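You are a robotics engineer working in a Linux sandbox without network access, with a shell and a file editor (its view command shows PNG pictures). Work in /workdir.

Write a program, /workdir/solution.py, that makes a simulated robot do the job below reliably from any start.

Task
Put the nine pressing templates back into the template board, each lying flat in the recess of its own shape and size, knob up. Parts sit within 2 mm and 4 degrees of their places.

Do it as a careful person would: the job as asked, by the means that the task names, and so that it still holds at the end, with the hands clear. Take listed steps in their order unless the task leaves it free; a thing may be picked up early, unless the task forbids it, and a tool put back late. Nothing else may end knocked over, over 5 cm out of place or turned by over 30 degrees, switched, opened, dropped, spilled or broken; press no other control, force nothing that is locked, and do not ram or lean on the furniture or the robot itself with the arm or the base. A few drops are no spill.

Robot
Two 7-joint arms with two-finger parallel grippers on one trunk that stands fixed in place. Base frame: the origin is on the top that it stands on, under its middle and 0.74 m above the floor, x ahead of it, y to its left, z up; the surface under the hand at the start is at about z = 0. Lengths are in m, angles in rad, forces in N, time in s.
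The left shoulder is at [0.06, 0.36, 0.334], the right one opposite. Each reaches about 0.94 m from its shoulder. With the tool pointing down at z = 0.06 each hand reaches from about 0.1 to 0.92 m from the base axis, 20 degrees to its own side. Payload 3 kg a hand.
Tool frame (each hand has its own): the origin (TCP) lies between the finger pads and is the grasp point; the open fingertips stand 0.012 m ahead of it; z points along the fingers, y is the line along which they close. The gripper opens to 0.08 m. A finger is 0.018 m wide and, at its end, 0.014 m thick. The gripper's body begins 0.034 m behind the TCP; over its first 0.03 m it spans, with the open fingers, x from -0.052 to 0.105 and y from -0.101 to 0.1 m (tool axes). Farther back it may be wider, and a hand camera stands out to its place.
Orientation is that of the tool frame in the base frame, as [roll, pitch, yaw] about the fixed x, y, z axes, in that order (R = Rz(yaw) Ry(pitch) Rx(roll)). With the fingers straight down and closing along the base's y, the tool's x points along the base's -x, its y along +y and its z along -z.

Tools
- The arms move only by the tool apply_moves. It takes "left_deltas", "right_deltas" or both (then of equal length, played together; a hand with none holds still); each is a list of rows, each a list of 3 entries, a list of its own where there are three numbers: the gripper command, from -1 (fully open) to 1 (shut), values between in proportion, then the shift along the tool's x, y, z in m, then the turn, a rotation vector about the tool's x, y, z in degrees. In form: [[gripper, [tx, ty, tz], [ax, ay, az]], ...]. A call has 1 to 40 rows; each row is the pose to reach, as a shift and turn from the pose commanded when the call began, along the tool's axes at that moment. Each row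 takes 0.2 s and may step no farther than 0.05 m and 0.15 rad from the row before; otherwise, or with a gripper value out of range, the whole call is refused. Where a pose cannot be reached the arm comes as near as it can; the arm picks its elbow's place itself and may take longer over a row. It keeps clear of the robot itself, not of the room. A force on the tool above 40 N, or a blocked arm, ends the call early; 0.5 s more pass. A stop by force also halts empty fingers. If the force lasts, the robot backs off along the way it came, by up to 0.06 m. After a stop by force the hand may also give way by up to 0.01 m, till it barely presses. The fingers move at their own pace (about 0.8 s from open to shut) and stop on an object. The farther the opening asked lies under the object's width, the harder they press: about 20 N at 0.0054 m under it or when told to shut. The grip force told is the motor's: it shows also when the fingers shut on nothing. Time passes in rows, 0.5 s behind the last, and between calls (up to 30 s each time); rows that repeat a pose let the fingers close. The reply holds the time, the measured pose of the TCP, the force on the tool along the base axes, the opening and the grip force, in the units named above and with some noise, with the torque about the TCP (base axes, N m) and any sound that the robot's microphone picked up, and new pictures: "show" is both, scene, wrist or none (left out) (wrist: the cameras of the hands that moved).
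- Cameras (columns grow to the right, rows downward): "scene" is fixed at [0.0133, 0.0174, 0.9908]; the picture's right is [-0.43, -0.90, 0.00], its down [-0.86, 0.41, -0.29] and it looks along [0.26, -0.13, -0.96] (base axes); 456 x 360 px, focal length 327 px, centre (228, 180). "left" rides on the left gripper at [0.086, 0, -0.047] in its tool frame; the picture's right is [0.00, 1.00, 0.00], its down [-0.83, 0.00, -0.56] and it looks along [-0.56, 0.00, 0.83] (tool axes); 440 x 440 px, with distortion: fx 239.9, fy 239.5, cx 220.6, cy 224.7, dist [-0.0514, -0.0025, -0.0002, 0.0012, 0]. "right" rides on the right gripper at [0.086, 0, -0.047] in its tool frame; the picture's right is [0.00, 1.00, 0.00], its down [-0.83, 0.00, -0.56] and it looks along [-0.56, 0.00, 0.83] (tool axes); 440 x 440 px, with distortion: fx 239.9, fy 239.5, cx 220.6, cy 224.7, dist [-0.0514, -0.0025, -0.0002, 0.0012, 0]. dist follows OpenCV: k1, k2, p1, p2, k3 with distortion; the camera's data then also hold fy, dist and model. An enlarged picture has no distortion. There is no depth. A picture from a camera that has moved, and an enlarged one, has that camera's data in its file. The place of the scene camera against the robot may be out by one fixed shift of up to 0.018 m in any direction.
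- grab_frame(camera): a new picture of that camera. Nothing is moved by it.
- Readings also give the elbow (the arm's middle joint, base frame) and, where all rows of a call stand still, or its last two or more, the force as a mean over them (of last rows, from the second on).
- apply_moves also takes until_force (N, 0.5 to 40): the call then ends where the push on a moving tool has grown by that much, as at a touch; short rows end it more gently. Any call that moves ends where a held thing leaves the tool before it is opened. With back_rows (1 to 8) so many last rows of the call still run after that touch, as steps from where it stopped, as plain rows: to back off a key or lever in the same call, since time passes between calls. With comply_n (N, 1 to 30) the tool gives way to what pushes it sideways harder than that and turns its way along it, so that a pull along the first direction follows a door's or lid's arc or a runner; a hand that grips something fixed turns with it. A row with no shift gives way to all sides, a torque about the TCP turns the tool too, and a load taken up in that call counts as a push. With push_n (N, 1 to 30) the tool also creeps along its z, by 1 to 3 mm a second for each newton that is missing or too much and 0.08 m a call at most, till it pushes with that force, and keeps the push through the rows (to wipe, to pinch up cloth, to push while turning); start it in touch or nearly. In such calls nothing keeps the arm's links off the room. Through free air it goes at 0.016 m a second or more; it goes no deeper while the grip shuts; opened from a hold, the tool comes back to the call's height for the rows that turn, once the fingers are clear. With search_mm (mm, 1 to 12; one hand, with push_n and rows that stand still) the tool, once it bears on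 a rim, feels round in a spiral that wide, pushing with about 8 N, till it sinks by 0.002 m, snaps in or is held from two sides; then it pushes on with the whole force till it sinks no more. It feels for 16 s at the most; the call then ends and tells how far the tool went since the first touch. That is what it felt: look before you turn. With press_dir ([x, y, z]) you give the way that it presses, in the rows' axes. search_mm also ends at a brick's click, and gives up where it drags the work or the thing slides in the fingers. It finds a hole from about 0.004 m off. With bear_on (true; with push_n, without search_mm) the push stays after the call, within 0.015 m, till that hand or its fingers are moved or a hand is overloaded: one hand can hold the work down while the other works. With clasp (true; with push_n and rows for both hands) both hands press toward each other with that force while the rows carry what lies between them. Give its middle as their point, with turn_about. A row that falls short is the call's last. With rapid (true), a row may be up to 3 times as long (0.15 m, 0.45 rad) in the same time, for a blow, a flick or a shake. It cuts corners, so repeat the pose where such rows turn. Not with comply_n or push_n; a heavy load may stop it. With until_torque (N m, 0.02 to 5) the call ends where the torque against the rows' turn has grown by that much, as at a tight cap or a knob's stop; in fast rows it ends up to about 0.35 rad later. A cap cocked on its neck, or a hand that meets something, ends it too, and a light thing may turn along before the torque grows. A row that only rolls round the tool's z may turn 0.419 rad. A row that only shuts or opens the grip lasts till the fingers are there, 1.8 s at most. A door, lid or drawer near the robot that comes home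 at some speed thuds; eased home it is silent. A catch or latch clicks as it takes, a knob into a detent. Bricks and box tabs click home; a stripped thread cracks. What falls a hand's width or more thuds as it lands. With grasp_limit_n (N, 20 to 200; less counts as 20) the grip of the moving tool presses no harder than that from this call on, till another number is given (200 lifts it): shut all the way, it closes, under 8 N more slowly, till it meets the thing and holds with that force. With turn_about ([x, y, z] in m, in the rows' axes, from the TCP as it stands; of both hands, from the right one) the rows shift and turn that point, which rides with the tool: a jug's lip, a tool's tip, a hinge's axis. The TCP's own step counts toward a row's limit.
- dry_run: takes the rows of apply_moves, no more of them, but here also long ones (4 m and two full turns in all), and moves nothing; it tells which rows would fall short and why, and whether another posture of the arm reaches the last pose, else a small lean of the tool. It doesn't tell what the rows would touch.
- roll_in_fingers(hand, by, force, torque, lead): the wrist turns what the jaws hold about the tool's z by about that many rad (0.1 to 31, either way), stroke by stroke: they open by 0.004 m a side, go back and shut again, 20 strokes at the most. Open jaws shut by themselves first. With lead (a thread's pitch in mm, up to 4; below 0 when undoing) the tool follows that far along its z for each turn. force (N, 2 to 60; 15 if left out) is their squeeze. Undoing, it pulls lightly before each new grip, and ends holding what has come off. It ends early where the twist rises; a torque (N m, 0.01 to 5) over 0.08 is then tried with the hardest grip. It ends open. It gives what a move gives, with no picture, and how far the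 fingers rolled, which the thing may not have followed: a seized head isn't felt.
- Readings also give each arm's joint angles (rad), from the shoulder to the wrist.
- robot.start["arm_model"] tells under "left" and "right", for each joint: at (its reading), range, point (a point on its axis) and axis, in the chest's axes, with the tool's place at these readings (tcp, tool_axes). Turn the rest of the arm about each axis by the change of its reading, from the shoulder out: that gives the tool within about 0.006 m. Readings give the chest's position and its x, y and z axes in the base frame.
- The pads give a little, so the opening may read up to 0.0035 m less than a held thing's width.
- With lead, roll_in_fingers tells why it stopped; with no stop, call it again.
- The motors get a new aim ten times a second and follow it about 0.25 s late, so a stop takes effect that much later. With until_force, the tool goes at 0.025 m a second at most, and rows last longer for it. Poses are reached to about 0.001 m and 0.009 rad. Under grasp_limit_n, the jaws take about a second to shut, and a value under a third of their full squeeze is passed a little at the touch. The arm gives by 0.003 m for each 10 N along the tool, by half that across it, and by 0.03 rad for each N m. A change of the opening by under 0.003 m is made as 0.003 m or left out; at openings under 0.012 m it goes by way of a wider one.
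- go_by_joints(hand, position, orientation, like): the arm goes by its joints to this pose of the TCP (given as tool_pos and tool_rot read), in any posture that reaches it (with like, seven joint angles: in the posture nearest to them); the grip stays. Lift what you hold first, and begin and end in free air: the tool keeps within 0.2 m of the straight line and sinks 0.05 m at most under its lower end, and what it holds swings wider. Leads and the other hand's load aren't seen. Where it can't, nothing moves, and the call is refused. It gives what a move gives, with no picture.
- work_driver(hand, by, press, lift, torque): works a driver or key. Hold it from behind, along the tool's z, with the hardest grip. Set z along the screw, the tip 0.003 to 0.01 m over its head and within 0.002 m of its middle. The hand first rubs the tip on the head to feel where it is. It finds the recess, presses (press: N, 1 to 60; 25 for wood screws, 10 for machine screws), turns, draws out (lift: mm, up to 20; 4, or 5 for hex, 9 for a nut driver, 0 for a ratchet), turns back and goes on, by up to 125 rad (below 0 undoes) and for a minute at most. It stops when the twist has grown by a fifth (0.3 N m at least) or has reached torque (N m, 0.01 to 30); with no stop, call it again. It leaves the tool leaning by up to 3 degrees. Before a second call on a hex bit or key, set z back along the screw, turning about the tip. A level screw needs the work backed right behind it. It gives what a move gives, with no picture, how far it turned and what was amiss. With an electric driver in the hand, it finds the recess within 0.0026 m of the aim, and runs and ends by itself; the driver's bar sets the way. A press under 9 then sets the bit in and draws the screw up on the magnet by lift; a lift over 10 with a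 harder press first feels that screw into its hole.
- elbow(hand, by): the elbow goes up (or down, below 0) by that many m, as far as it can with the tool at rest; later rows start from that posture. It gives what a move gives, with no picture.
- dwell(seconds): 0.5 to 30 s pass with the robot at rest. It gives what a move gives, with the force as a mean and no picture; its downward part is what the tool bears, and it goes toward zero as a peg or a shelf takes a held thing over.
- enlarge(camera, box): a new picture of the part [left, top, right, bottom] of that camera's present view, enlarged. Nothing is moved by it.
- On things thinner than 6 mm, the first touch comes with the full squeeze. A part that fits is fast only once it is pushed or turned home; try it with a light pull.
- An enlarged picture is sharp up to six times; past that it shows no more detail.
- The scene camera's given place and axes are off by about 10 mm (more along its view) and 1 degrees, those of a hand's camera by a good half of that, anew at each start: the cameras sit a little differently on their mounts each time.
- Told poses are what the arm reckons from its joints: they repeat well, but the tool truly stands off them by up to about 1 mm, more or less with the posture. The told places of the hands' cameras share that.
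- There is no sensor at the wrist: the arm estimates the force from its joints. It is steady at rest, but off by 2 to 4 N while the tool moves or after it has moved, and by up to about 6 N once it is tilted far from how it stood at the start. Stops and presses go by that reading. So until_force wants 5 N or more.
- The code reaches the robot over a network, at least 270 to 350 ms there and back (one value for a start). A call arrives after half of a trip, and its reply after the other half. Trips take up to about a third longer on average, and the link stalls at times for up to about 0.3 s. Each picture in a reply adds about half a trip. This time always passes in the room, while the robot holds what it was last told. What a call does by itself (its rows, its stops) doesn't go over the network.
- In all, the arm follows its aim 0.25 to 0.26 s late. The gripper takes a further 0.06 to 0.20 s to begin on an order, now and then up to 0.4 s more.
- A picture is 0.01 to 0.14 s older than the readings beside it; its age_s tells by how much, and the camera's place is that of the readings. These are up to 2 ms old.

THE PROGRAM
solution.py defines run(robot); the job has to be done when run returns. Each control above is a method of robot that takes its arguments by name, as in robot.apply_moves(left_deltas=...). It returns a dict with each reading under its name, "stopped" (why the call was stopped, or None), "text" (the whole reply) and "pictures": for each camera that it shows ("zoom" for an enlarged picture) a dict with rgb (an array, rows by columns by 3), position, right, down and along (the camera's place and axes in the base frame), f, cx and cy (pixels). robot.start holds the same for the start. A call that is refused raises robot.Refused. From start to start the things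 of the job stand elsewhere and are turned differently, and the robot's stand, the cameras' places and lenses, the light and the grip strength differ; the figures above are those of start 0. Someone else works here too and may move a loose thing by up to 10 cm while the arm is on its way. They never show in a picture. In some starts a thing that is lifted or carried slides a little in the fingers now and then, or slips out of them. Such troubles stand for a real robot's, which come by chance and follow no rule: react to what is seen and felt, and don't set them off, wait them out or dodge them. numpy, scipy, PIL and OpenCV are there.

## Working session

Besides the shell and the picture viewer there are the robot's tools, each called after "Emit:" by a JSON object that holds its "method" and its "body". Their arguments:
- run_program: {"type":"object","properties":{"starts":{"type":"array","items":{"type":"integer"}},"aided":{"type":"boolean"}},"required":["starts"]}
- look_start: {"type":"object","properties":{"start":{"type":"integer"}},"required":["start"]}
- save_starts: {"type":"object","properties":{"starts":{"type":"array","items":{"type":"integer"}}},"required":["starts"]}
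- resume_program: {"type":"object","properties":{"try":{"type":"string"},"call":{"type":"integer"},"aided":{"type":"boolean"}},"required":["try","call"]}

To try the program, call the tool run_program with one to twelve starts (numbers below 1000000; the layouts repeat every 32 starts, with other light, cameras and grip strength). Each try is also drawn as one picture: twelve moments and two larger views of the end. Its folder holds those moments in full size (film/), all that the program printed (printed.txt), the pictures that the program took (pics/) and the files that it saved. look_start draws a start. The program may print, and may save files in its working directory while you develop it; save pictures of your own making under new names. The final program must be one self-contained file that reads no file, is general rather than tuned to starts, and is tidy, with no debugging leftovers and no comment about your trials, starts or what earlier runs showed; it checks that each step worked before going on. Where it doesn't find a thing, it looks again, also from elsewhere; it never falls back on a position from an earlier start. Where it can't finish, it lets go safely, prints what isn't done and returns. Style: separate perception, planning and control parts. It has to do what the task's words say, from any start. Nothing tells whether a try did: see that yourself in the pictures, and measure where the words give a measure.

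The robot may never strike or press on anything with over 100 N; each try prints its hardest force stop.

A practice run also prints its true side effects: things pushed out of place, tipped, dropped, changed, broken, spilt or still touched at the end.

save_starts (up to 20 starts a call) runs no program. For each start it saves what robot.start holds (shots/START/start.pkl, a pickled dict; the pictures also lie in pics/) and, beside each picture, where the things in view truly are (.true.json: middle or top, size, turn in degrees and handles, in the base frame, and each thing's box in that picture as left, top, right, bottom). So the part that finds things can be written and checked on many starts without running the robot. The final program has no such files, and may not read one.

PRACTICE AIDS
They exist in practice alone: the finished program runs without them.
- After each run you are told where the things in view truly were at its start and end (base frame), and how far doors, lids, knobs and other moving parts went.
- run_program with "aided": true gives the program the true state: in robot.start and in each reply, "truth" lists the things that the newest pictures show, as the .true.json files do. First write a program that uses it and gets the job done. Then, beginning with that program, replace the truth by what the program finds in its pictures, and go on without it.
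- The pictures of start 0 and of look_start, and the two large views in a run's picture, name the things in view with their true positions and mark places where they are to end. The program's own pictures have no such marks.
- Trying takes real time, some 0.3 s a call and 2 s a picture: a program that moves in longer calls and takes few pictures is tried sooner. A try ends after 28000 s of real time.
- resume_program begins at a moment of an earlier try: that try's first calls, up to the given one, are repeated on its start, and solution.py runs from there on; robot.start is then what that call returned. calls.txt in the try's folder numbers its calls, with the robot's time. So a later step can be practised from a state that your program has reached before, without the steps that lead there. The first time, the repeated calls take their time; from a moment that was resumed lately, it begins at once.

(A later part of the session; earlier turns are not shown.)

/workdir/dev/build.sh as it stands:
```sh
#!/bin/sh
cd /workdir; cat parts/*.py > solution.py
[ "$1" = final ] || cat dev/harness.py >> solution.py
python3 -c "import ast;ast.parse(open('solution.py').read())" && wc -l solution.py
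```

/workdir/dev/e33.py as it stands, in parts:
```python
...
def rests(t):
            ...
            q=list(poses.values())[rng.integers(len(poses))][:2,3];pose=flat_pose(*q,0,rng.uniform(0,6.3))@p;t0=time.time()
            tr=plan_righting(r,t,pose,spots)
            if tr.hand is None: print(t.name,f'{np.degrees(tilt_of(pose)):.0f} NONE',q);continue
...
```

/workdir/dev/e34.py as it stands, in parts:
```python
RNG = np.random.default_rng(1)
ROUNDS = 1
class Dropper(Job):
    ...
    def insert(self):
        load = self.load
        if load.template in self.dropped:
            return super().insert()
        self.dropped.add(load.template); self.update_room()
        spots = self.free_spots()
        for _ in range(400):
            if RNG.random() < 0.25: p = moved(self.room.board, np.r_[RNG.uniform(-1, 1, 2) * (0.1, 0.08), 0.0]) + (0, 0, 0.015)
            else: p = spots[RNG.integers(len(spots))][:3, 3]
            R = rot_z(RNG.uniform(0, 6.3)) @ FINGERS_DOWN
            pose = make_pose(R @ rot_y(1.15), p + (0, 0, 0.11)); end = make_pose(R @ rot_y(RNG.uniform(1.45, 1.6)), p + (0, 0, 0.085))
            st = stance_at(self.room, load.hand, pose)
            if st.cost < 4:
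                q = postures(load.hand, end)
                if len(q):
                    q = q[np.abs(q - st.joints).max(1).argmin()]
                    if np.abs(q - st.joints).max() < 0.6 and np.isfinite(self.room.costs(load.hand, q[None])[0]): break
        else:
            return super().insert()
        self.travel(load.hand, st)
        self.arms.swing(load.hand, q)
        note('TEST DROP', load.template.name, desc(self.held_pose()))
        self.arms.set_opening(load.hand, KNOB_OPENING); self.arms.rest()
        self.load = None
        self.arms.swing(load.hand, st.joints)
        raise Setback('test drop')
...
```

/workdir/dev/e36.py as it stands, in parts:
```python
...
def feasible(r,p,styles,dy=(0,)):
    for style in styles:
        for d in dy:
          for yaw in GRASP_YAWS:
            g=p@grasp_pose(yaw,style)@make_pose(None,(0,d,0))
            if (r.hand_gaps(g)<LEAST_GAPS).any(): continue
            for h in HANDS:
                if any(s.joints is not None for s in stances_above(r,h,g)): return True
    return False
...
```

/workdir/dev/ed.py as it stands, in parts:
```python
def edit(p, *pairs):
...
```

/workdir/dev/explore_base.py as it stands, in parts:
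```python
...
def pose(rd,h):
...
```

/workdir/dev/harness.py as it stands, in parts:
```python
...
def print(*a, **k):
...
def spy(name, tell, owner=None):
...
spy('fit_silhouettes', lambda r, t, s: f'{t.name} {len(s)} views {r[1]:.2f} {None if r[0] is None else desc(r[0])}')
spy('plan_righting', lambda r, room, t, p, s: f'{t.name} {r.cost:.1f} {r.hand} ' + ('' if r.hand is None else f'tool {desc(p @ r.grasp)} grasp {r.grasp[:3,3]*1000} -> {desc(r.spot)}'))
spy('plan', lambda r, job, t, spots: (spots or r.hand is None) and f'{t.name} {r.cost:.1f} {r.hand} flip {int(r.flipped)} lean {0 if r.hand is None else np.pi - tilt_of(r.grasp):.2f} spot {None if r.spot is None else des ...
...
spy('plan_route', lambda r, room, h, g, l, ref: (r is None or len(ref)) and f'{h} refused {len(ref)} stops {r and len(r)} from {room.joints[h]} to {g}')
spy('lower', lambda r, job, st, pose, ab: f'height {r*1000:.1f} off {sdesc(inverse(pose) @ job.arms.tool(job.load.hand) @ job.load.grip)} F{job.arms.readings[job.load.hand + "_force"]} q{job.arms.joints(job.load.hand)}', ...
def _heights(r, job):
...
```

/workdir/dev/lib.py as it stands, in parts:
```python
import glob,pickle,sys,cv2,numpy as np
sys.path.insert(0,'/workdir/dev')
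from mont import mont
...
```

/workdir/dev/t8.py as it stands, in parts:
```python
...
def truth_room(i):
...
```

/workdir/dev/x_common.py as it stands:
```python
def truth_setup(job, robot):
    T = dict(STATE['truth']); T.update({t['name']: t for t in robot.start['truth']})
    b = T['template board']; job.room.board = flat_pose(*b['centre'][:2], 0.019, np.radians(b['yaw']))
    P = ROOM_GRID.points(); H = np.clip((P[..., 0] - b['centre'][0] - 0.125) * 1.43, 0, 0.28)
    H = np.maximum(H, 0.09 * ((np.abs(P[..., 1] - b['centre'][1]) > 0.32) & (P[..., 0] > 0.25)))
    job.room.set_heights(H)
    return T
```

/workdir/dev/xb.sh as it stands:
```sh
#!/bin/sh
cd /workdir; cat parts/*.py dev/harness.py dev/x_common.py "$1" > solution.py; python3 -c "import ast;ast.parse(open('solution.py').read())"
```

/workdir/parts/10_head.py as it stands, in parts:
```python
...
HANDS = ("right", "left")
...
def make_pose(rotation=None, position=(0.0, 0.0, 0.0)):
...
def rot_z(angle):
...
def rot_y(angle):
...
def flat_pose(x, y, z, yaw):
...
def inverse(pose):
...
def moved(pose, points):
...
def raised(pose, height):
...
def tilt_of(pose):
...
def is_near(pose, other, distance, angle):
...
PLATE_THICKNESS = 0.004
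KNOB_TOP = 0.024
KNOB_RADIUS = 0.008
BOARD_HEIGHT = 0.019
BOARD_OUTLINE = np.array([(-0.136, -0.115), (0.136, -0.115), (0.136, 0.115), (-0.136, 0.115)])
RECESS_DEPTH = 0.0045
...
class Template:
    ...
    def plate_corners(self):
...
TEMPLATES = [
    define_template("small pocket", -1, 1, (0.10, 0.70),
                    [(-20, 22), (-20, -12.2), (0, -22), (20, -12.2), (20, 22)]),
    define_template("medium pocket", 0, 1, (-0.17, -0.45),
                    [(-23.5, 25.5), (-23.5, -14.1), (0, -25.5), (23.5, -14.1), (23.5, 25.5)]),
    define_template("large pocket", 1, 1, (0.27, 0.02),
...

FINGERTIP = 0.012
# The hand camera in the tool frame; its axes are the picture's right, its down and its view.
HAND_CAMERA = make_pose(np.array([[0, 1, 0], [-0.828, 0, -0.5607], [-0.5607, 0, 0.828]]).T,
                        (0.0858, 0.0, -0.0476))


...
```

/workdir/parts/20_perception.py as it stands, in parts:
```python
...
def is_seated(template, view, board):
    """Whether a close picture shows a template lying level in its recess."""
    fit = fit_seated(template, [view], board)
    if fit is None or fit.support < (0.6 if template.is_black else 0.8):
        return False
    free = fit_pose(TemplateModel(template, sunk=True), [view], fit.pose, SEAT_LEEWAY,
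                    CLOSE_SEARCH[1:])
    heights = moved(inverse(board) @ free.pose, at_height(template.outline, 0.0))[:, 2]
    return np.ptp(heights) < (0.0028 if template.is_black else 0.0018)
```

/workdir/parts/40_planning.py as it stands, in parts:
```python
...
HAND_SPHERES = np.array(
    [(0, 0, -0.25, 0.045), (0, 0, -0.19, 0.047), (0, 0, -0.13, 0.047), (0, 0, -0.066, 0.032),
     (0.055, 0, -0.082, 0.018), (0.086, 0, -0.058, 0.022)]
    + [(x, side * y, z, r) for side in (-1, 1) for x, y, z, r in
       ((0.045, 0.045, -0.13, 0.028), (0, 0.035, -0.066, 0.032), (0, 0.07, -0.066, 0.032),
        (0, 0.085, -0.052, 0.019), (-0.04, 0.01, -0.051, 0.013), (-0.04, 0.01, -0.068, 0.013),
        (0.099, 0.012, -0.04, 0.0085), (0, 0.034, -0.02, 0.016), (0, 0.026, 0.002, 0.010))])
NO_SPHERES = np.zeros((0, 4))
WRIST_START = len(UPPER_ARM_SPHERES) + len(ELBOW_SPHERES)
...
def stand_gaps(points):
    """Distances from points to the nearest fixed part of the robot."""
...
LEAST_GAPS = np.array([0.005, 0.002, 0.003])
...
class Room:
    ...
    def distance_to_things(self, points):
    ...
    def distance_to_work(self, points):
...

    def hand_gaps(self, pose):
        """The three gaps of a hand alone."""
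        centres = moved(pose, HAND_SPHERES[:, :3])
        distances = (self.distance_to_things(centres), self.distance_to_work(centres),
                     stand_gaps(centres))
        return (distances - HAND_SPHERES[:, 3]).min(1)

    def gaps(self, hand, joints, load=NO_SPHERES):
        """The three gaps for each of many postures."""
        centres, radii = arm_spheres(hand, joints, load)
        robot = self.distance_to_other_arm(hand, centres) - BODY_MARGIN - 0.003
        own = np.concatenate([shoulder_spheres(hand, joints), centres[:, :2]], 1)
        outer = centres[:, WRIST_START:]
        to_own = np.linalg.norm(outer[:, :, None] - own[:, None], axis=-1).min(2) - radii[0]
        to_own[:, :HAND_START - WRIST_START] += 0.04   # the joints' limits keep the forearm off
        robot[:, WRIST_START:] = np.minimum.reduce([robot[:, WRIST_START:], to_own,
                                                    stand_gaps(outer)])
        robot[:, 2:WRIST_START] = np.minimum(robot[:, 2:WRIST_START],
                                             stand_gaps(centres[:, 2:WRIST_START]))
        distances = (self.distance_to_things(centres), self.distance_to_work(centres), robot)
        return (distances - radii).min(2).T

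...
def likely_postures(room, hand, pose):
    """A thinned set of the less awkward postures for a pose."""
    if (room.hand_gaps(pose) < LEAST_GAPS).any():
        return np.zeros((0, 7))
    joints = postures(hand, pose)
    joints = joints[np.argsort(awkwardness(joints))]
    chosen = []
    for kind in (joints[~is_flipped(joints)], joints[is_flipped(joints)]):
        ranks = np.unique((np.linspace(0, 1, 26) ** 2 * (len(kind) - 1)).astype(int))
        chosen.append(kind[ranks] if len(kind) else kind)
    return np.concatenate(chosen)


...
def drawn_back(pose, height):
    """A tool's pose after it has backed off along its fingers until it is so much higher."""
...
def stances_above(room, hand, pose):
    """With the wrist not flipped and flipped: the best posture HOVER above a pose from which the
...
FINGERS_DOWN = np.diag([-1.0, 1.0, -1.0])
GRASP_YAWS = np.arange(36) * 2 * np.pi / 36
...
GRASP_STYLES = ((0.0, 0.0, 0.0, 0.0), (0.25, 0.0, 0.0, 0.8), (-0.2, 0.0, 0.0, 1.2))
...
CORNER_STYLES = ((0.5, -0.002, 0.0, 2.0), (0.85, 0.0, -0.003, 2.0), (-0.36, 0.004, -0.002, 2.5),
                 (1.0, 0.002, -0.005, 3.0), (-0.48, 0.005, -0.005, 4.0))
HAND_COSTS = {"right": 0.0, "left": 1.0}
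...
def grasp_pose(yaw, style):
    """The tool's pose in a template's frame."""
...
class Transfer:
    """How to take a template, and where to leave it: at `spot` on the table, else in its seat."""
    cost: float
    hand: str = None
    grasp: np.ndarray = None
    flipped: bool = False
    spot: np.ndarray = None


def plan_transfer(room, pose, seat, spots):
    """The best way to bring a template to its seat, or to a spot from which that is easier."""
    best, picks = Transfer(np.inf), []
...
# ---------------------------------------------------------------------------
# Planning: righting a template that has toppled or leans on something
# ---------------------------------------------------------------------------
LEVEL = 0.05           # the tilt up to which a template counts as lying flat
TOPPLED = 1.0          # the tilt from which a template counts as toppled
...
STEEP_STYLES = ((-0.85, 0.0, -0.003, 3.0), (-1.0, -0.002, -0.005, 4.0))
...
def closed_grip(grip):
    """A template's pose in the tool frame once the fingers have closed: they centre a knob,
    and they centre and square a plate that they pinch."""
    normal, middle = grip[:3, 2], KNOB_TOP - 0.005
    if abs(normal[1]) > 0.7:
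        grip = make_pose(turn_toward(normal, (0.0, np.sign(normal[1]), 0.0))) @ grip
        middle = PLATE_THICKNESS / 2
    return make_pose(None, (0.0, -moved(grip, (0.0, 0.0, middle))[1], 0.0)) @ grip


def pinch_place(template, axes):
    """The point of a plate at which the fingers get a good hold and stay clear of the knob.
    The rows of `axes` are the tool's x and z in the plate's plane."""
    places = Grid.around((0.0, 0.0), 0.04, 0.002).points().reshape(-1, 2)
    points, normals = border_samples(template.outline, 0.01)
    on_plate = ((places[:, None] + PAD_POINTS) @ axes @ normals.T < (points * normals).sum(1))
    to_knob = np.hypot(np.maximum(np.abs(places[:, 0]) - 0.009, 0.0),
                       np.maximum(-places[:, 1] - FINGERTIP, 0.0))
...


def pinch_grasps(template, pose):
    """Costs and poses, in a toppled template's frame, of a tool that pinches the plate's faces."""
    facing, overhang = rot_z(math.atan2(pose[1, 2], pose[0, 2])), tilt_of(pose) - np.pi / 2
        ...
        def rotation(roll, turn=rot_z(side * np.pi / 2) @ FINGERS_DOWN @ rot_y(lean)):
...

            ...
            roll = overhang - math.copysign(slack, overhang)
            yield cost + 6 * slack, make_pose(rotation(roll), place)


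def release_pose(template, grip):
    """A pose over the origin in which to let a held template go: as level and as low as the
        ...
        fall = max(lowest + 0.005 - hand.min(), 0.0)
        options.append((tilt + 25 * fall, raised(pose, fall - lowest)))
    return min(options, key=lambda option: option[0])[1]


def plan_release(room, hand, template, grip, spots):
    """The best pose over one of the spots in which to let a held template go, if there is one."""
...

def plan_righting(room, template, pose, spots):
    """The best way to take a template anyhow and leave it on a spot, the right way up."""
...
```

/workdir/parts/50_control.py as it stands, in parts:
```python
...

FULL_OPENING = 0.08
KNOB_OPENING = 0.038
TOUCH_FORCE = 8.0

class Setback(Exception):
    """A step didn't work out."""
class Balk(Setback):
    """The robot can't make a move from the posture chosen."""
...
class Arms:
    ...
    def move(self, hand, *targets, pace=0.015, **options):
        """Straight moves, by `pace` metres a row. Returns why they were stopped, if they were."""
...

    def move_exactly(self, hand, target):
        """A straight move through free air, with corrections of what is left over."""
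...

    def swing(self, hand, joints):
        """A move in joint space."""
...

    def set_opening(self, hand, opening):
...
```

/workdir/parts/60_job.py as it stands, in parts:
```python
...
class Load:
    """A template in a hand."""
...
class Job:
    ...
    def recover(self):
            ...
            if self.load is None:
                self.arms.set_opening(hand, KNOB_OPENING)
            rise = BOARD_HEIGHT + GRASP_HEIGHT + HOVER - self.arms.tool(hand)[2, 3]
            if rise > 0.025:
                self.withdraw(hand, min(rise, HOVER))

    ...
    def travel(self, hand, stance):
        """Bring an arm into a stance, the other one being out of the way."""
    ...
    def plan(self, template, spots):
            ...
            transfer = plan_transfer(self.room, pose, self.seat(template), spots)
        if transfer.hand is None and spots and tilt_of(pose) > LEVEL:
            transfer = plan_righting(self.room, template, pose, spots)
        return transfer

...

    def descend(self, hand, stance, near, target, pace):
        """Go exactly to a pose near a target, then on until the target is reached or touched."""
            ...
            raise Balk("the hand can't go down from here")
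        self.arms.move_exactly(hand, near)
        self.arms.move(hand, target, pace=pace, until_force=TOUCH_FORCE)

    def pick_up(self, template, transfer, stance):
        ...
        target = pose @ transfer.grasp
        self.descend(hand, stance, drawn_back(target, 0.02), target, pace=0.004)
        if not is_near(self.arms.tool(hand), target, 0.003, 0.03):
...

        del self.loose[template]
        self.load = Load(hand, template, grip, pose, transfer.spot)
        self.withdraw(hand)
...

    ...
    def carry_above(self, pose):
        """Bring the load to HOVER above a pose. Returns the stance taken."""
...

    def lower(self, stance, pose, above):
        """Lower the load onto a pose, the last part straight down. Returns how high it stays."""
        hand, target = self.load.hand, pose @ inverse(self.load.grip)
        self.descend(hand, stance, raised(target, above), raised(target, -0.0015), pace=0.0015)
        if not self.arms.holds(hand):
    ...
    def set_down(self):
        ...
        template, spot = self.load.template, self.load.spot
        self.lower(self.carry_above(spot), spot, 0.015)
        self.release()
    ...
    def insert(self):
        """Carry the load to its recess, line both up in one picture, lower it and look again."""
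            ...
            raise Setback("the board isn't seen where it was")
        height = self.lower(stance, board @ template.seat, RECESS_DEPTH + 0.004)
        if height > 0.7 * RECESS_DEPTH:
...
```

```bash
cd /workdir/dev && cat > /tmp/ed1.py <<'EOF'
import sys; sys.path.insert(0,'/workdir/dev')
from ed import edit
edit('parts/10_head.py',
('FINGERTIP = 0.012\n','FINGERTIP = 0.012\nFINGER_WIDTH = 0.018\nFULL_OPENING = 0.08\nKNOB_OPENING = 0.038\n'),
('KNOB_RADIUS = 0.008\n','KNOB_RADIUS = 0.008\nKNOB_HEAD = np.array([0.0, 0.0, 0.019])\n'))
edit('parts/50_control.py',
('FULL_OPENING = 0.08\nKNOB_OPENING = 0.038\n',''),
(('    def move_exactly','    def swing'),'''    def move_exactly(self, hand, target, tolerance):
        """A straight move through free air, with corrections of what is left over."""
        for _ in range(4):
            stopped = self.move(hand, target)
            if stopped:
                raise Setback(f"the move was stopped: {stopped}")
            if is_near(self.tool(hand), target, tolerance, 15 * tolerance):
                return
        if not is_near(self.tool(hand), target, tolerance + 0.0015, 0.025):
            raise Balk("the hand didn't get to its place")

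'''))
edit('parts/20_perception.py',
('''    return np.ptp(heights) < (0.0028 if template.is_black else 0.0018)''',
'''    if template.is_black:   # its edges stand out little against the gap and the felt
        return np.ptp(heights) < 0.0028 or fit.support > 0.9
    return np.ptp(heights) < 0.0018'''))
edit('parts/40_planning.py',
('''NO_SPHERES = np.zeros((0, 4))''','''OPEN_FINGER_SPHERES = np.array([(0, side * y, z, r) for side in (-1, 1) for y, z, r in
                                ((0.055, -0.02, 0.016), (0.047, 0.002, 0.010))])
NO_SPHERES = np.zeros((0, 4))'''),
(('    def hand_gaps','    def gaps'),'''    def admits(self, pose, spheres=HAND_SPHERES):
        """Whether there is room for a hand alone."""
        centres = moved(pose, spheres[:, :3])
        distances = (self.distance_to_things(centres), self.distance_to_work(centres),
                     stand_gaps(centres))
        return ((distances - spheres[:, 3]).min(1) >= LEAST_GAPS).all()

'''),
('    if (room.hand_gaps(pose) < LEAST_GAPS).any():\n','    if not room.admits(pose):\n'),
('    spot: np.ndarray = None\n\n\ndef plan_transfer','    spot: np.ndarray = None\n    opening: float = KNOB_OPENING\n\n\ndef plan_transfer'),
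('# Planning: righting a template that has toppled or leans on something','# Planning: fetching out a template that has toppled, leans on something or is hemmed in'),
('''    normal, middle = grip[:3, 2], KNOB_TOP - 0.005
''','''    normal, middle = grip[:3, 2], KNOB_HEAD
'''),
('''        middle = PLATE_THICKNESS / 2
    return make_pose(None, (0.0, -moved(grip, (0.0, 0.0, middle))[1], 0.0)) @ grip''',
'''        middle = (0.0, 0.0, PLATE_THICKNESS / 2)
    return make_pose(None, (0.0, -moved(grip, middle)[1], 0.0)) @ grip'''),
('np.abs(places[:, 0]) - 0.009, 0.0)','np.abs(places[:, 0]) - FINGER_WIDTH / 2, 0.0)'),
('''    """Costs and poses, in a toppled template's frame, of a tool that pinches the plate's faces."""''',
'''    """(Cost, pose in a toppled template's frame, opening) of a tool that pinches the plate."""'''),
('''            yield cost + 6 * slack, make_pose(rotation(roll), place)
''','''            yield 2.0 + cost + 6 * slack, make_pose(rotation(roll), place), KNOB_OPENING


def lying_knob_grasps(template, pose):
    """The same for a tool that takes the knob, which a narrow plate leaves free."""
    facing = rot_z(math.atan2(-pose[1, 2], -pose[0, 2]))
    floor = moved(pose, template.plate_corners())[:, 2].min()
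    for lean, cost in ((0.4, 0.0), (0.25, 0.5)):
        if tilt_of(pose) - lean < 1.6:
            tool = make_pose(facing @ FINGERS_DOWN @ rot_y(-lean), moved(pose, KNOB_HEAD))
            lowest = moved(tool, (-FINGER_WIDTH / 2, 0.0, FINGERTIP))[2]
            tool = drawn_back(tool, max(floor + 0.001 - lowest, 0.0))
            yield cost, inverse(pose) @ tool, KNOB_OPENING


def cornered_grasps(room, pose):
    """The same for an upright template: steep grasps, and wide ones that draw the knob in."""
    for style, yaw in itertools.product(GRASP_STYLES + CORNER_STYLES + STEEP_STYLES,
                                        GRASP_YAWS[::2]):
        grasp = grasp_pose(yaw, style)
        if style not in GRASP_STYLES:
            yield style[-1], grasp, KNOB_OPENING
        for aside in (-0.028, 0.028) if tilt_of(pose) < LEVEL else ():
            wide = grasp @ make_pose(None, (0.0, aside, 0.0))
            if room.admits(pose @ wide, OPEN_FINGER_SPHERES):
                yield style[-1] + 3.0, wide, FULL_OPENING
'''),
(('def plan_righting',None),'''def plan_rescue(room, template, pose, spots):
    """The best way to take a template anyhow and leave it on a spot, the right way up."""
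    if tilt_of(pose) > TOPPLED:
        grasps = [*lying_knob_grasps(template, pose), *pinch_grasps(template, pose)]
    else:
        grasps = cornered_grasps(room, pose)
    picks = [Transfer(cost + stance.cost + HAND_COSTS[hand], hand, grasp, flipped, None, opening)
             for (cost, grasp, opening), hand in itertools.product(grasps, HANDS)
             for flipped, stance in enumerate(stances_above(room, hand, pose @ grasp))
             if stance.joints is not None]
    for pick in sorted(picks, key=lambda pick: pick.cost)[:6]:
        grip = closed_grip(inverse(pick.grasp))
        pick.spot = plan_release(room, pick.hand, template, grip, spots)
        if pick.spot is not None:
            return pick
    return Transfer(np.inf)
'''))
edit('parts/60_job.py',
('''        if transfer.hand is None and spots and tilt_of(pose) > LEVEL:
            transfer = plan_righting(''','''        if transfer.hand is None and spots:
            transfer = plan_rescue('''),
('''        self.arms.set_opening(hand, KNOB_OPENING)
        self.travel(hand, stance)
        if upright''','''        self.arms.set_opening(hand, transfer.opening)
        self.travel(hand, stance)
        if upright'''),
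('''    def descend(self, hand, stance, near, target, pace):''','''    def descend(self, hand, stance, near, target, pace, tolerance):'''),
('self.arms.move_exactly(hand, near)','self.arms.move_exactly(hand, near, tolerance)'),
('drawn_back(target, 0.02), target, pace=0.004)','drawn_back(target, 0.02), target, pace=0.004, tolerance=0.001)'),
('''        self.descend(hand, stance, raised(target, above), raised(target, -0.0015), pace=0.0015)''',
'''        self.descend(hand, stance, raised(target, above), raised(target, -0.0015), pace=0.0015,
                     tolerance=tolerance)'''),
('def lower(self, stance, pose, above):','def lower(self, stance, pose, above, tolerance):'),
('self.lower(self.carry_above(spot), spot, 0.015)','self.lower(self.carry_above(spot), spot, 0.015, tolerance=0.002)'),
('RECESS_DEPTH + 0.004)','RECESS_DEPTH + 0.004, tolerance=0.0004)'),
('self.load = Load(hand, template, grip, pose, transfer.spot)','self.load = Load(hand, template, grip, self.arms.tool(hand) @ grip, transfer.spot)'),
)
edit('dev/harness.py',("spy('plan_righting'","spy('plan_rescue'"),("lambda r, job, st, pose, ab:","lambda r, job, st, pose, ab:"))
EOF
python3 /tmp/ed1.py && cd /workdir && sed -i 's/plan_righting/plan_rescue/' dev/e33.py && sed -i 's/(r.hand_gaps(g)<LEAST_GAPS).any()/not r.admits(g)/' dev/e36.py && sh dev/build.sh && head -20 dev/t8.py && timeout 550 python3 dev/e33.py 0 2>&1 | grep -E "placket|cuff|flap|NONE|Error"
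```

```text
2511 solution.py
from lib import *
from layouts import things
import time
def truth_room(i):
    T=things(i);P=ROOM_GRID.points();H=np.zeros(ROOM_GRID.shape)
    for n,t in T.items():
        if n.endswith(' template') or n=='template board': continue
        loc=(P-t['centre'][:2])@rot_z(np.radians(t['yaw']))[:2,:2];s=np.array(t['size'])
        ins=(np.abs(loc)<s[:2]/2+0.005).all(-1);top=t['foot_top_z'][1]
        h=np.clip((loc[...,1]+s[1]/2+0.005)*1.43,0,top) if 'leaflet' in n else top
        H=np.maximum(H,ins*h)
    r=Room();r.set_heights(H,0*H);b=T['template board'];r.limit=b['centre'][0]+WORK_DEPTH;r.board=flat_pose(*b['centre'][:2],0.019,np.radians(b['yaw']))
    s=pickle.load(open(f'shots/{i}/start.pkl','rb'));r.joints={h:np.array(s[h+'_joint angles']) for h in HANDS}
    r.resting=dict(r.joints)
    for h in HANDS: r.resting[h]=r.joints[h]=parking_stance(r,h).joints
    poses={t:flat_pose(*T[t.name+' template']['centre'][:2],0,np.radians(T[t.name+' template']['yaw'])) for t in TEMPLATES if t.name+' template' in T}
    return r,poses
if __name__=='__main__':
  for i in map(int,sys.argv[1:]):
    r,poses=truth_room(i);print('start',i,r.board[:2,3],len(poses))
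small pocket 120 NONE [0.1  0.04]
large pocket 136 NONE [0.56 0.1 ]
round pocket 135 NONE [0.1  0.04]
cuff     144 cost 6.7 left tooltilt 39 z 44 slack 17 cov 0.52 place [-36.85   9.51] rel tilt 50 fall 0 0.4s
cuff     112 cost 2.1 right tooltilt 22 z 32 slack 0 cov 0.50 place [-20. -18.] rel tilt 50 fall 12 0.6s
cuff     144 cost 6.9 right tooltilt 40 z 43 slack 17 cov 0.50 place [35.38 -6.97] rel tilt 50 fall 0 0.5s
cuff     139 cost 3.6 right tooltilt 41 z 43 slack 9 cov 0.52 place [28.28 16.97] rel tilt 50 fall 0 0.5s
cuff     139 cost 5.1 left tooltilt 41 z 43 slack 9 cov 0.52 place [-29.7   15.56] rel tilt 50 fall 0 0.4s
cuff     112 cost 2.2 right tooltilt 22 z 32 slack 0 cov 0.50 place [20. 18.] rel tilt 50 fall 12 0.8s
placket  144 cost 6.3 left tooltilt 40 z 42 slack 17 cov 0.50 place [33.93  4.54] rel tilt 50 fall 0 0.5s
placket  134 cost 6.1 right tooltilt 54 z 38 slack 17 cov 0.50 place [-19.7  -14.42] rel tilt 50 fall 17 0.6s
placket  101 cost 4.1 right tooltilt 50 z 25 slack 0 cov 0.50 place [23.49 12.65] rel tilt 50 fall 0 0.5s
placket  134 cost 2.7 right tooltilt 44 z 43 slack 0 cov 0.52 place [-30.22  11.43] rel tilt 50 fall 0 0.6s
placket  101 cost 2.1 right tooltilt 11 z 26 slack 0 cov 0.50 place [-20. -14.] rel tilt 50 fall 18 0.7s
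flap     140 cost 4.3 right tooltilt 33 z 44 slack 17 cov 0.50 place [-34.   2.] rel tilt 50 fall 0 0.5s
flap     112 cost 3.9 right tooltilt 24 z 25 slack 0 cov 0.54 place [22.38 -9.75] rel tilt 50 fall 10 0.4s
flap     113 cost 4.0 right tooltilt 6 z 38 slack 17 cov 0.50 place [20.15 17.72] rel tilt 50 fall 7 0.8s
flap     140 cost 6.6 left tooltilt 24 z 44 slack 26 cov 0.50 place [34.  2.] rel tilt 50 fall 0 0.5s
flap     113 cost 4.4 right tooltilt 53 z 25 slack 0 cov 0.50 place [17.9  17.88] rel tilt 50 fall 5 0.4s
```

```bash
cd /workdir && cat > dev/e38.py <<'EOF'
from e33 import *
r,poses=truth_room(0);spots=[flat_pose(*q[:2,3],0,0) for u,q in poses.items()][:6]
for t in TEMPLATES[6:]:
  for p in list(rests(t))[:8]:
    pose=flat_pose(0.35,-0.38,0,0.5)@p
    for c,g,o in lying_knob_grasps(t,pose):
        tool=pose@g;cen=moved(tool,HAND_SPHERES[:,:3]);grip=closed_grip(inverse(g));rp=release_pose(t,grip)
        print(t.name,f'{np.degrees(tilt_of(pose)):.0f}',c,tool[:3,3],'gap',(cen[:,2]-HAND_SPHERES[:,3]).min().round(4),r.admits(tool),[round(s.cost,1) for s in stances_above(r,'right',tool)],'rel',np.degrees(tilt_of(rp)).round(),moved(rp,t.plate_corners())[:,2].min().round(4),plan_release(r,'right',t,grip,spots) is not None, np.degrees(tilt_of(rp@g)).round())
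EOF
python3 dev/e38.py
```

```text
cuff 112 0.0 [ 0.34 -0.36  0.01] gap -0.0026 False [inf, inf] rel 25.0 0.0076 True 116.0
cuff 112 0.0 [ 0.36 -0.4   0.01] gap -0.0026 False [inf, inf] rel 25.0 0.0076 True 116.0
placket 101 0.0 [ 0.36 -0.4   0.01] gap -0.003 False [inf, inf] rel 25.0 0.0 True 127.0
placket 101 0.5 [ 0.36 -0.4   0.01] gap -0.0015 False [inf, inf] rel 25.0 0.0064 True 118.0
placket 101 0.0 [ 0.34 -0.36  0.01] gap -0.003 False [inf, inf] rel 25.0 0.0 True 127.0
placket 101 0.5 [ 0.34 -0.36  0.01] gap -0.0015 False [inf, inf] rel 25.0 0.0064 True 118.0
flap 112 0.0 [ 0.34 -0.36  0.01] gap -0.0026 False [inf, inf] rel 25.0 0.0076 True 116.0
flap 113 0.0 [ 0.35 -0.4   0.01] gap -0.0025 False [inf, inf] rel 37.0 0.0 True 127.0
flap 113 0.0 [ 0.36 -0.39  0.01] gap -0.0025 False [inf, inf] rel 37.0 0.0 True 127.0
```

```bash
cd /workdir && sed -i 's/lowest = moved(tool, (-FINGER_WIDTH \/ 2, 0.0, FINGERTIP))\[2\]/lowest = moved(tool, (FINGER_WIDTH \/ 2, 0.0, FINGERTIP))[2]/; s/tilt + 25 \* fall/tilt + 40 * fall/' parts/40_planning.py && sh dev/build.sh && python3 dev/e38.py && cat > dev/e39.py <<'EOF'
from t8 import *
r,poses=truth_room(0);spots=[flat_pose(*q[:2,3],0,0) for u,q in poses.items()][:6]
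t=TEMPLATES[1];r.knobs=np.array([moved(q,(0,0,0.016)) for u,q in poses.items() if u is not t])
p=flat_pose(0.647,0.136,0,0.3);t0=time.time();tr=plan_transfer(r,p,r.board@t.seat,spots);print(tr.cost,time.time()-t0)
tr=plan_rescue(r,t,p,spots);print(tr,time.time()-t0)
EOF
python3 dev/e39.py
```

```text
2511 solution.py
cuff 112 0.0 [ 0.34 -0.36  0.02] gap 0.0037 True [inf, np.float64(2.0)] rel 25.0 0.0046 True 116.0
cuff 112 0.0 [ 0.36 -0.4   0.02] gap 0.0037 False [inf, inf] rel 25.0 0.0046 True 116.0
placket 101 0.0 [ 0.36 -0.4   0.02] gap 0.0037 False [inf, inf] rel 25.0 0.0 True 127.0
placket 101 0.5 [ 0.36 -0.4   0.01] gap 0.0029 False [inf, inf] rel 25.0 0.0042 True 118.0
placket 101 0.0 [ 0.34 -0.36  0.02] gap 0.0037 True [inf, np.float64(2.0)] rel 25.0 0.0 True 127.0
placket 101 0.5 [ 0.34 -0.36  0.01] gap 0.0029 True [inf, np.float64(1.8)] rel 25.0 0.0042 True 118.0
flap 112 0.0 [ 0.34 -0.36  0.02] gap 0.0037 True [inf, np.float64(2.0)] rel 25.0 0.0046 True 116.0
flap 113 0.0 [ 0.35 -0.4   0.02] gap 0.0037 True [np.float64(1.5), inf] rel 37.0 0.0 True 127.0
flap 113 0.0 [ 0.37 -0.39  0.02] gap 0.0037 False [inf, inf] rel 37.0 0.0 True 127.0
5.358069726389651 2.056209087371826
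Transfer(cost=np.float64(2.8067799091168784), hand='right', grasp=array([[ 0.33, -0.87,  0.38, -0.  ],
       [-0.57, -0.5 , -0.65,  0.  ],
       [ 0.75,  0.  , -0.66,  0.02],
       [ 0.  ,  0.  ,  0.  ,  1.  ]]), flipped=0, spot=array([[-0.5 ,  0.87,  0.  ,  0.26],
       [-0.87, -0.5 ,  0.  , -0.39],
       [ 0.  , -0.  ,  1.  ,  0.  ],
       [ 0.  ,  0.  ,  0.  ,  1.  ]]), opening=0.038) 2.674309492111206
```

```bash
cd /workdir && sed -e 's/^ROUNDS = 1$//' -e 's/if load.template in self.dropped:/if load.template in self.dropped or load.template not in TEMPLATES[6:]:/' dev/e34.py > dev/e40.py && sh dev/xb.sh dev/e40.py
```

```text
(no output)
```

Emit:
{"method": "run_program", "body": {"starts": [5,17,25], "aided": true}}

```text
start 5: the program ran to its end; ended at 2469 s after 1297 calls; force stops 0; side effects: none; picture: runs/020_start5/film.png
truly, at the start (base frame, m): template board middle [0.35, -0.098, 0.01], turned -87.0 degrees; cuff template middle [0.365, -0.297, 0.012], turned -20.0 degrees; placket template middle [0.149, -0.22, 0.012], turned 88.0 degrees; flap template middle [0.16, -0.017, 0.012], turned -172.0 degrees; red collar template middle [0.074, -0.099, 0.012], turned -41.0 degrees; round pocket template middle [0.514, 0.137, 0.012], turned 179.0 degrees; green collar template middle [0.15, 0.06, 0.012], turned -160.0 degrees; small pocket template middle [0.44, -0.377, 0.012], turned -146.0 degrees; medium pocket template middle [0.175, 0.156, 0.012], turned 28.0 degrees; large pocket template middle [0.204, -0.352, 0.012], turned -11.0 degrees; brass punch middle [0.448, -0.5, 0.038], turned -90.0 degrees; black punch middle [0.448, -0.55, 0.038], turned -90.0 degrees; black die middle [0.396, -0.5, 0.024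], turned -90.0 degrees; punch block middle [0.422, -0.525, 0.012], turned -90.0 degrees; brass die middle [0.396, -0.55, 0.024], turned -90.0 degrees; template leaflet middle [0.594, -0.129, 0.133], turned -90.0 degrees
truly, at the end (base frame, m): template board middle [0.35, -0.098, 0.01], turned -87.0 degrees; cuff template middle [0.418, -0.125, 0.031], turned 133.0 degrees; placket template middle [0.276, -0.103, 0.026], turned -86.0 degrees; flap template middle [0.279, -0.19, 0.026], turned -87.0 degrees; red collar template middle [0.344, -0.012, 0.026], turned -87.0 degrees; round pocket template middle [0.349, -0.098, 0.026], turned -86.0 degrees; green collar template middle [0.353, -0.185, 0.026], turned -87.0 degrees; small pocket template middle [0.418, -0.006, 0.026], turned -87.0 degrees; medium pocket template middle [0.424, -0.094, 0.026], turned -87.0 degrees; large pocket template middle [0.428, -0.183, 0.026], turned -87.0 degrees; black punch middle [0.448, -0.55, 0.038], turned -90.0 degrees; brass punch middle [0.448, -0.5, 0.038], turned -90.0 degrees; brass die middle [0.396, -0.55, 0.024], turned -90.0 degrees; black die middle [0.396, -0.5, 0.024], turned -90.0 degrees; cone stand leaflet middle [0.586, 0.46, 0.133], turned -90.0 degrees; punch block middle [0.422, -0.525, 0.012], turned -90.0 degrees
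no route was found
on the way to a viewpoint: no route was found
on the way to a viewpoint: no route was found
on the way to a viewpoint: no route was found
on the way to a viewpoint: no route was found
on the way to a viewpoint: no route was found
on the way to a viewpoint: no route was found
on the way to a viewpoint: no route was found
on the way to a viewpoint: no route was found
on the way to a viewpoint: no route was found
on the way to a viewpoint: no route was found
on the way to a viewpoint: no route was found
on the way to a viewpoint: no route was found
on the way to a viewpoint: no route was found
on the way to a viewpoint: no route was found
on the way to a viewpoint: no route was found
on the way to a viewpoint: no route was found
on the way to a viewpoint: no route was found
on the way to a viewpoint: no route was found
on the way to a viewpoint: no route was found
on the way to a viewpoint: no route was found
on the way to a viewpoint: no route was found
on the way to a viewpoint: no route was found
on the way to a viewpoint: no route was found
on the way to a viewpoint: no route was found
on the way to a viewpoint: no route was found
on the way to a viewpoint: no route was found
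on the way to a viewpoint: no route was found
on the way to a viewpoint: no route was found
on the way to a viewpoint: no route was found
on the way to a viewpoint: no route was found
on the way to a viewpoint: no route was found
cuff: it wasn't found
on the way to a viewpoint: no route was found
on the way to a viewpoint: no route was found
on the way to a viewpoint: no route was found
on the way to a viewpoint: no route was found
on the way to a viewpoint: no route was found
on the way to a viewpoint: no route was found
on the way to a viewpoint: no route was found
on the way to a viewpoint: no route was found
on the way to a viewpoint: no route was found
on the way to a viewpoint: no route was found
on the way to a viewpoint: no route was found
on the way to a viewpoint: no route was found
on the way to a viewpoint: no route was found
on the way to a viewpoint: no route was found
on the way to a viewpoint: no route was found
on the way to a viewpoint: no route was found
on the way to a viewpoint: no route was found
on the way to a viewpoint: no route was found
on the way to a viewpoint: no route was found
on the way to a viewpoint: no route was found
Not done: small pocket, medium pocket, large pocket, red collar, round pocket, green collar, cuff, placket, flap

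start 17: the program ran to its end; ended at 2407 s after 1321 calls; force stops 0; side effects: none; picture: runs/020_start17/film.png
truly, at the start (base frame, m): template board middle [0.393, -0.136, 0.01], turned -89.0 degrees; cuff template middle [0.374, -0.327, 0.012], turned -22.0 degrees; placket template middle [0.114, -0.104, 0.012], turned -82.0 degrees; flap template middle [0.144, 0.054, 0.012], turned 176.0 degrees; red collar template middle [0.165, -0.236, 0.012], turned -177.0 degrees; round pocket template middle [0.464, 0.09, 0.012], turned -142.0 degrees; green collar template middle [0.318, 0.086, 0.012], turned -64.0 degrees; small pocket template middle [0.207, -0.358, 0.012], turned -128.0 degrees; medium pocket template middle [0.218, -0.142, 0.012], turned 134.0 degrees; large pocket template middle [0.49, -0.336, 0.012], turned -164.0 degrees; brass punch middle [0.498, -0.5, 0.038], turned -90.0 degrees; black punch middle [0.498, -0.55, 0.038], turned -90.0 degrees; black die middle [0.446, -0.5, 0.024], turned -90.0 degrees; brass die middle [0.446, -0.55, 0.024], turned -90.0 degrees; template leaflet middle [0.641, -0.115, 0.133], turned -90.0 degrees; punch block middle [0.472, -0.525, 0.012], turned -90.0 degrees
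truly, at the end (base frame, m): template board middle [0.393, -0.136, 0.01], turned -89.0 degrees; cuff template middle [0.319, -0.169, 0.031], turned -180.0 degrees; placket template middle [0.184, -0.122, 0.012], turned -104.0 degrees; flap template middle [0.32, -0.226, 0.026], turned -89.0 degrees; red collar template middle [0.39, -0.05, 0.026], turned -89.0 degrees; round pocket template middle [0.393, -0.136, 0.026], turned -88.0 degrees; green collar template middle [0.395, -0.223, 0.026], turned -89.0 degrees; small pocket template middle [0.464, -0.046, 0.026], turned -89.0 degrees; medium pocket template middle [0.466, -0.135, 0.026], turned -89.0 degrees; large pocket template middle [0.469, -0.222, 0.026], turned -88.0 degrees; black punch middle [0.498, -0.55, 0.038], turned -90.0 degrees; brass punch middle [0.498, -0.5, 0.038], turned -90.0 degrees; brass die middle [0.446, -0.55, 0.024], turned -90.0 degrees; black die middle [0.446, -0.5, 0.024], turned -90.0 degrees; punch block middle [0.472, -0.525, 0.012], turned -90.0 degrees; slug pan middle [0.345, -0.614, 0.007], turned -96.0 degrees
round pocket: in its recess
green collar: in its recess
cuff: test drop
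on the way to a viewpoint: no route was found
on the way to a viewpoint: no route was found
on the way to a viewpoint: no route was found
cuff: it wasn't found
flap: test drop
flap: in its recess
large pocket: in its recess
medium pocket: in its recess
placket: test drop
placket: no way to take it was found
red collar: it stayed 5.0 mm above its seat
red collar: in its recess
small pocket: in its recess
placket: no way to take it was found
on the way to a viewpoint: no route was found
cuff: it wasn't found
placket: no way to take it was found
on the way to a viewpoint: no route was found
on the way to a viewpoint: no route was found
on the way to a viewpoint: no route was found
on the way to a viewpoint: no route was found
cuff: no way to take it was found
Not done: cuff, placket

start 25: the program ran to its end; ended at 1559 s after 866 calls; force stops 0; side effects: none; picture: runs/020_start25/film.png
truly, at the start (base frame, m): template board middle [0.396, -0.086, 0.01], turned -93.0 degrees; cuff template middle [0.548, -0.376, 0.012], turned 28.0 degrees; placket template middle [0.097, -0.238, 0.012], turned 155.0 degrees; flap template middle [0.157, 0.109, 0.012], turned -90.0 degrees; red collar template middle [0.274, -0.306, 0.012], turned 109.0 degrees; round pocket template middle [0.495, 0.116, 0.012], turned 106.0 degrees; green collar template middle [0.351, 0.113, 0.012], turned 75.0 degrees; small pocket template middle [0.396, -0.292, 0.012], turned -71.0 degrees; medium pocket template middle [0.152, -0.131, 0.012], turned -179.0 degrees; large pocket template middle [0.439, -0.392, 0.012], turned 118.0 degrees; template leaflet middle [0.641, -0.115, 0.133], turned -90.0 degrees; brass punch middle [0.498, -0.5, 0.038], turned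 -90.0 degrees; black die middle [0.446, -0.5, 0.024], turned -90.0 degrees; black punch middle [0.498, -0.55, 0.038], turned -90.0 degrees; brass die middle [0.446, -0.55, 0.024], turned -90.0 degrees; punch block middle [0.472, -0.525, 0.012], turned -90.0 degrees
truly, at the end (base frame, m): template board middle [0.396, -0.086, 0.01], turned -93.0 degrees; cuff template middle [0.44, 0.057, 0.012], turned -82.0 degrees; placket template middle [0.322, -0.083, 0.026], turned -93.0 degrees; flap template middle [0.316, -0.17, 0.026], turned -93.0 degrees; red collar template middle [0.4, 0.0, 0.026], turned -93.0 degrees; round pocket template middle [0.396, -0.086, 0.026], turned -93.0 degrees; green collar template middle [0.39, -0.173, 0.026], turned -93.0 degrees; small pocket template middle [0.475, -0.002, 0.026], turned -93.0 degrees; medium pocket template middle [0.469, -0.091, 0.026], turned -93.0 degrees; large pocket template middle [0.465, -0.178, 0.026], turned -93.0 degrees; black punch middle [0.498, -0.55, 0.038], turned -90.0 degrees; brass punch middle [0.498, -0.5, 0.038], turned -90.0 degrees; brass die middle [0.446, -0.55, 0.024], turned -90.0 degrees; black die middle [0.446, -0.5, 0.024], turned -90.0 degrees; punch block middle [0.472, -0.525, 0.012], turned -90.0 degrees; slug pan middle [0.345, -0.614, 0.007], turned -96.0 degrees
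large pocket: in its recess
small pocket: in its recess
green collar: in its recess
round pocket: in its recess
flap: test drop
flap: in its recess
cuff: test drop
on the way to a viewpoint: no route was found
on the way to a viewpoint: no route was found
cuff: no way to take it was found
medium pocket: in its recess
red collar: in its recess
placket: test drop
placket: in its recess
on the way to a viewpoint: no route was found
on the way to a viewpoint: no route was found
cuff: no way to take it was found
on the way to a viewpoint: no route was found
on the way to a viewpoint: no route was found
cuff: no way to take it was found
Not done: cuff
```

```bash
cd /workdir; grep -nE "##|TEST|REFUSED|stopped go|plan_route" runs/020_start5/notes.txt | cut -c1-230 | head -70
```

```text
22:[157s c93 p25] ## medium pocket: in its recess
32:[197s c115 p29] ## green collar: in its recess
36:[218s c128 p31] TEST DROP cuff [ 327.7 -130.5  119.4] y147.7 t90.9
37:[223s c131 p31] ## cuff: test drop
62:[336s c194 p50] plan_route right refused 0 stops None from [ 0.9  -0.63  0.59  2.77 -0.2   1.22 -1.  ] to [-0.04 -1.33  1.7   1.82  0.54  1.81 -1.7 ] (3.3s)
63:[336s c194 p50] ## on the way to a viewpoint: no route was found
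65:[348s c198 p51] plan_route right refused 0 stops None from [1.07 0.04 0.49 2.39 0.28 1.25 0.36] to [ 1.49  0.79  0.52  1.69 -0.34  1.86  0.73] (2.0s)
66:[348s c198 p51] ## on the way to a viewpoint: no route was found
67:[348s c198 p51] plan_route right refused 0 stops None from [1.07 0.04 0.49 2.39 0.28 1.25 0.36] to [-0.25 -1.4   1.79  1.73  0.79  2.07 -0.02] (3.5s)
68:[348s c198 p51] ## on the way to a viewpoint: no route was found
100:[531s c291 p77] plan_route right refused 0 stops None from [ 0.23  0.99  1.13  2.45  0.22 -0.25  1.28] to [ 0.93  0.49  0.75  2.23 -1.82  0.64 -1.87] (2.0s)
101:[531s c291 p77] ## on the way to a viewpoint: no route was found
102:[531s c291 p77] plan_route right refused 0 stops None from [ 0.23  0.99  1.13  2.45  0.22 -0.25  1.28] to [ 0.05 -1.12  1.87  2.14  0.15  0.81 -0.6 ] (3.1s)
103:[531s c291 p77] ## on the way to a viewpoint: no route was found
108:[561s c306 p80] REFUSED go_by_joints it found no way there; nothing moved
109:[561s c306 p80] plan_route right refused 1 stops 2 from [ 1.05 -0.55  0.42  2.35  0.04  0.66  0.43] to [ 1.16 -0.28  0.36  2.56  0.1   0.46  0.43] (0.1s)
110:[563s c308 p80] REFUSED go_by_joints it found no way there; nothing moved
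111:[563s c308 p80] plan_route right refused 2 stops 2 from [ 1.08 -0.33  0.16  2.3   0.11  0.5   0.44] to [ 1.16 -0.28  0.36  2.56  0.1   0.46  0.43] (0.1s)
112:[566s c310 p80] REFUSED go_by_joints it found no way there; nothing moved
113:[566s c310 p80] plan_route right refused 3 stops 2 from [ 1.17 -0.51  0.16  2.12  0.17  0.94  0.33] to [ 1.16 -0.28  0.36  2.56  0.1   0.46  0.43] (0.1s)
114:[568s c312 p80] REFUSED go_by_joints it found no way there; nothing moved
115:[568s c312 p80] plan_route right refused 4 stops 2 from [ 1.13 -0.29  0.24  2.37  0.2   0.87  0.4 ] to [ 1.16 -0.28  0.36  2.56  0.1   0.46  0.43] (0.1s)
116:[570s c314 p80] REFUSED go_by_joints it found no way there; nothing moved
117:[570s c314 p80] plan_route right refused 5 stops 2 from [ 1.19 -0.36  0.1   2.65  0.07  0.76  0.38] to [ 1.16 -0.28  0.36  2.56  0.1   0.46  0.43] (0.2s)
118:[572s c316 p80] REFUSED go_by_joints it found no way there; nothing moved
119:[572s c316 p80] plan_route right refused 6 stops 2 from [ 1.03 -0.26  0.34  2.98  0.07  0.7   0.16] to [ 1.16 -0.28  0.36  2.56  0.1   0.46  0.43] (0.1s)
120:[574s c318 p80] REFUSED go_by_joints it found no way there; nothing moved
121:[574s c318 p80] ## on the way to a viewpoint: no route was found
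169:[841s c460 p117] REFUSED go_by_joints it found no way there; nothing moved
170:[841s c460 p117] plan_route right refused 1 stops None from [ 2.06 -1.17 -1.35  2.57  0.09  0.8   1.82] to [ 2.5   1.03 -0.8   1.28 -0.14  1.55 -0.87] (8.4s)
171:[841s c460 p117] ## on the way to a viewpoint: no route was found
172:[841s c460 p117] plan_route right refused 0 stops None from [ 2.06 -1.17 -1.35  2.57  0.09  0.8   1.82] to [ 1.37  0.94  0.93  1.51 -1.37  1.9  -0.62] (2.7s)
173:[841s c460 p117] ## on the way to a viewpoint: no route was found
187:[926s c501 p128] ## cuff: it wasn't found
196:[971s c527 p132] ## small pocket: in its recess
201:[1017s c552 p137] TEST DROP flap [209.7 108.1  82.3] y-20.6 t83.8
202:[1022s c555 p137] ## flap: test drop
215:[1094s c593 p144] ## flap: it isn't seen where it was
230:[1182s c640 p152] ## flap: the move was stopped: stopped in row 5 (right hand): the held thing left the tool; the commanded pose is now the measured one
231:[1182s c640 p152] ## flap: it has left the fingers
245:[1237s c674 p158] ## flap: in its recess
247:[1243s c676 p158] REFUSED go_by_joints it found no way there; nothing moved
248:[1243s c676 p158] plan_route left refused 1 stops 2 from [ 0.88  0.39  0.45  2.29 -0.31  0.5  -0.5 ] to [ 0.91  0.28  0.56  2.53 -0.38  0.39 -2.75] (0.0s)
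249:[1246s c678 p158] REFUSED go_by_joints it found no way there; nothing moved
250:[1246s c678 p158] plan_route left refused 2 stops 2 from [ 0.83  0.24  0.56  2.38 -0.21  0.55 -1.34] to [ 0.91  0.28  0.56  2.53 -0.38  0.39 -2.75] (0.0s)
251:[1248s c680 p158] REFUSED go_by_joints it found no way there; nothing moved
252:[1248s c680 p158] plan_route left refused 3 stops 2 from [ 0.72  0.13  0.56  2.5   0.05  0.62 -1.96] to [ 0.91  0.28  0.56  2.53 -0.38  0.39 -2.75] (0.0s)
253:[1250s c682 p158] REFUSED go_by_joints it found no way there; nothing moved
254:[1250s c682 p158] plan_route left refused 4 stops 2 from [ 0.81  0.04  0.68  2.54 -0.12  0.62 -2.24] to [ 0.91  0.28  0.56  2.53 -0.38  0.39 -2.75] (0.0s)
255:[1250s c683 p158] REFUSED go_by_joints it found no way there; nothing moved
256:[1250s c683 p158] plan_route left refused 5 stops 2 from [ 0.81  0.04  0.68  2.54 -0.12  0.62 -2.24] to [ 0.91  0.28  0.56  2.53 -0.38  0.39 -2.75] (0.0s)
257:[1252s c685 p158] REFUSED go_by_joints it found no way there; nothing moved
258:[1252s c685 p158] plan_route left refused 6 stops 2 from [ 0.72 -0.11  0.58  2.63  0.03  0.87 -2.51] to [ 0.91  0.28  0.56  2.53 -0.38  0.39 -2.75] (0.0s)
259:[1254s c687 p158] REFUSED go_by_joints it found no way there; nothing moved
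260:[1254s c687 p158] ## red collar: no route was found
270:[1290s c710 p162] ## red collar: in its recess
274:[1313s c723 p164] REFUSED go_by_joints it found no way there; nothing moved
275:[1313s c723 p164] ## placket: go_by_joints was refused: it found no way there; nothing moved
281:[1336s c737 p166] ## placket: in its recess
284:[1358s c746 p167] ## large pocket: the fingers closed on nothing
289:[1371s c753 p169] ## large pocket: it doesn't lie where it was seen before
299:[1423s c781 p173] ## large pocket: in its recess
313:[1504s c826 p178] ## round pocket: in its recess
332:[1530s c841 p183] ## medium pocket: in its recess
357:[1661s c910 p203] plan_route right refused 0 stops None from [0.77 0.06 0.79 2.39 0.26 1.25 0.38] to [ 1.83  0.28  0.7   2.72 -1.29  1.37 -0.17] (2.5s)
358:[1661s c910 p203] ## on the way to a viewpoint: no route was found
359:[1661s c910 p203] plan_route right refused 0 stops None from [0.77 0.06 0.79 2.39 0.26 1.25 0.38] to [ 0.84 -0.77  1.93  2.82 -0.49  0.65 -0.7 ] (2.9s)
360:[1661s c910 p203] ## on the way to a viewpoint: no route was found
365:[1689s c923 p206] plan_route right refused 0 stops None from [0.55 0.14 0.87 2.34 0.3  1.19 0.56] to [ 0.78  0.57  1.03  2.17 -0.51  1.33  1.2 ] (1.9s)
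366:[1689s c923 p206] ## on the way to a viewpoint: no route was found
```

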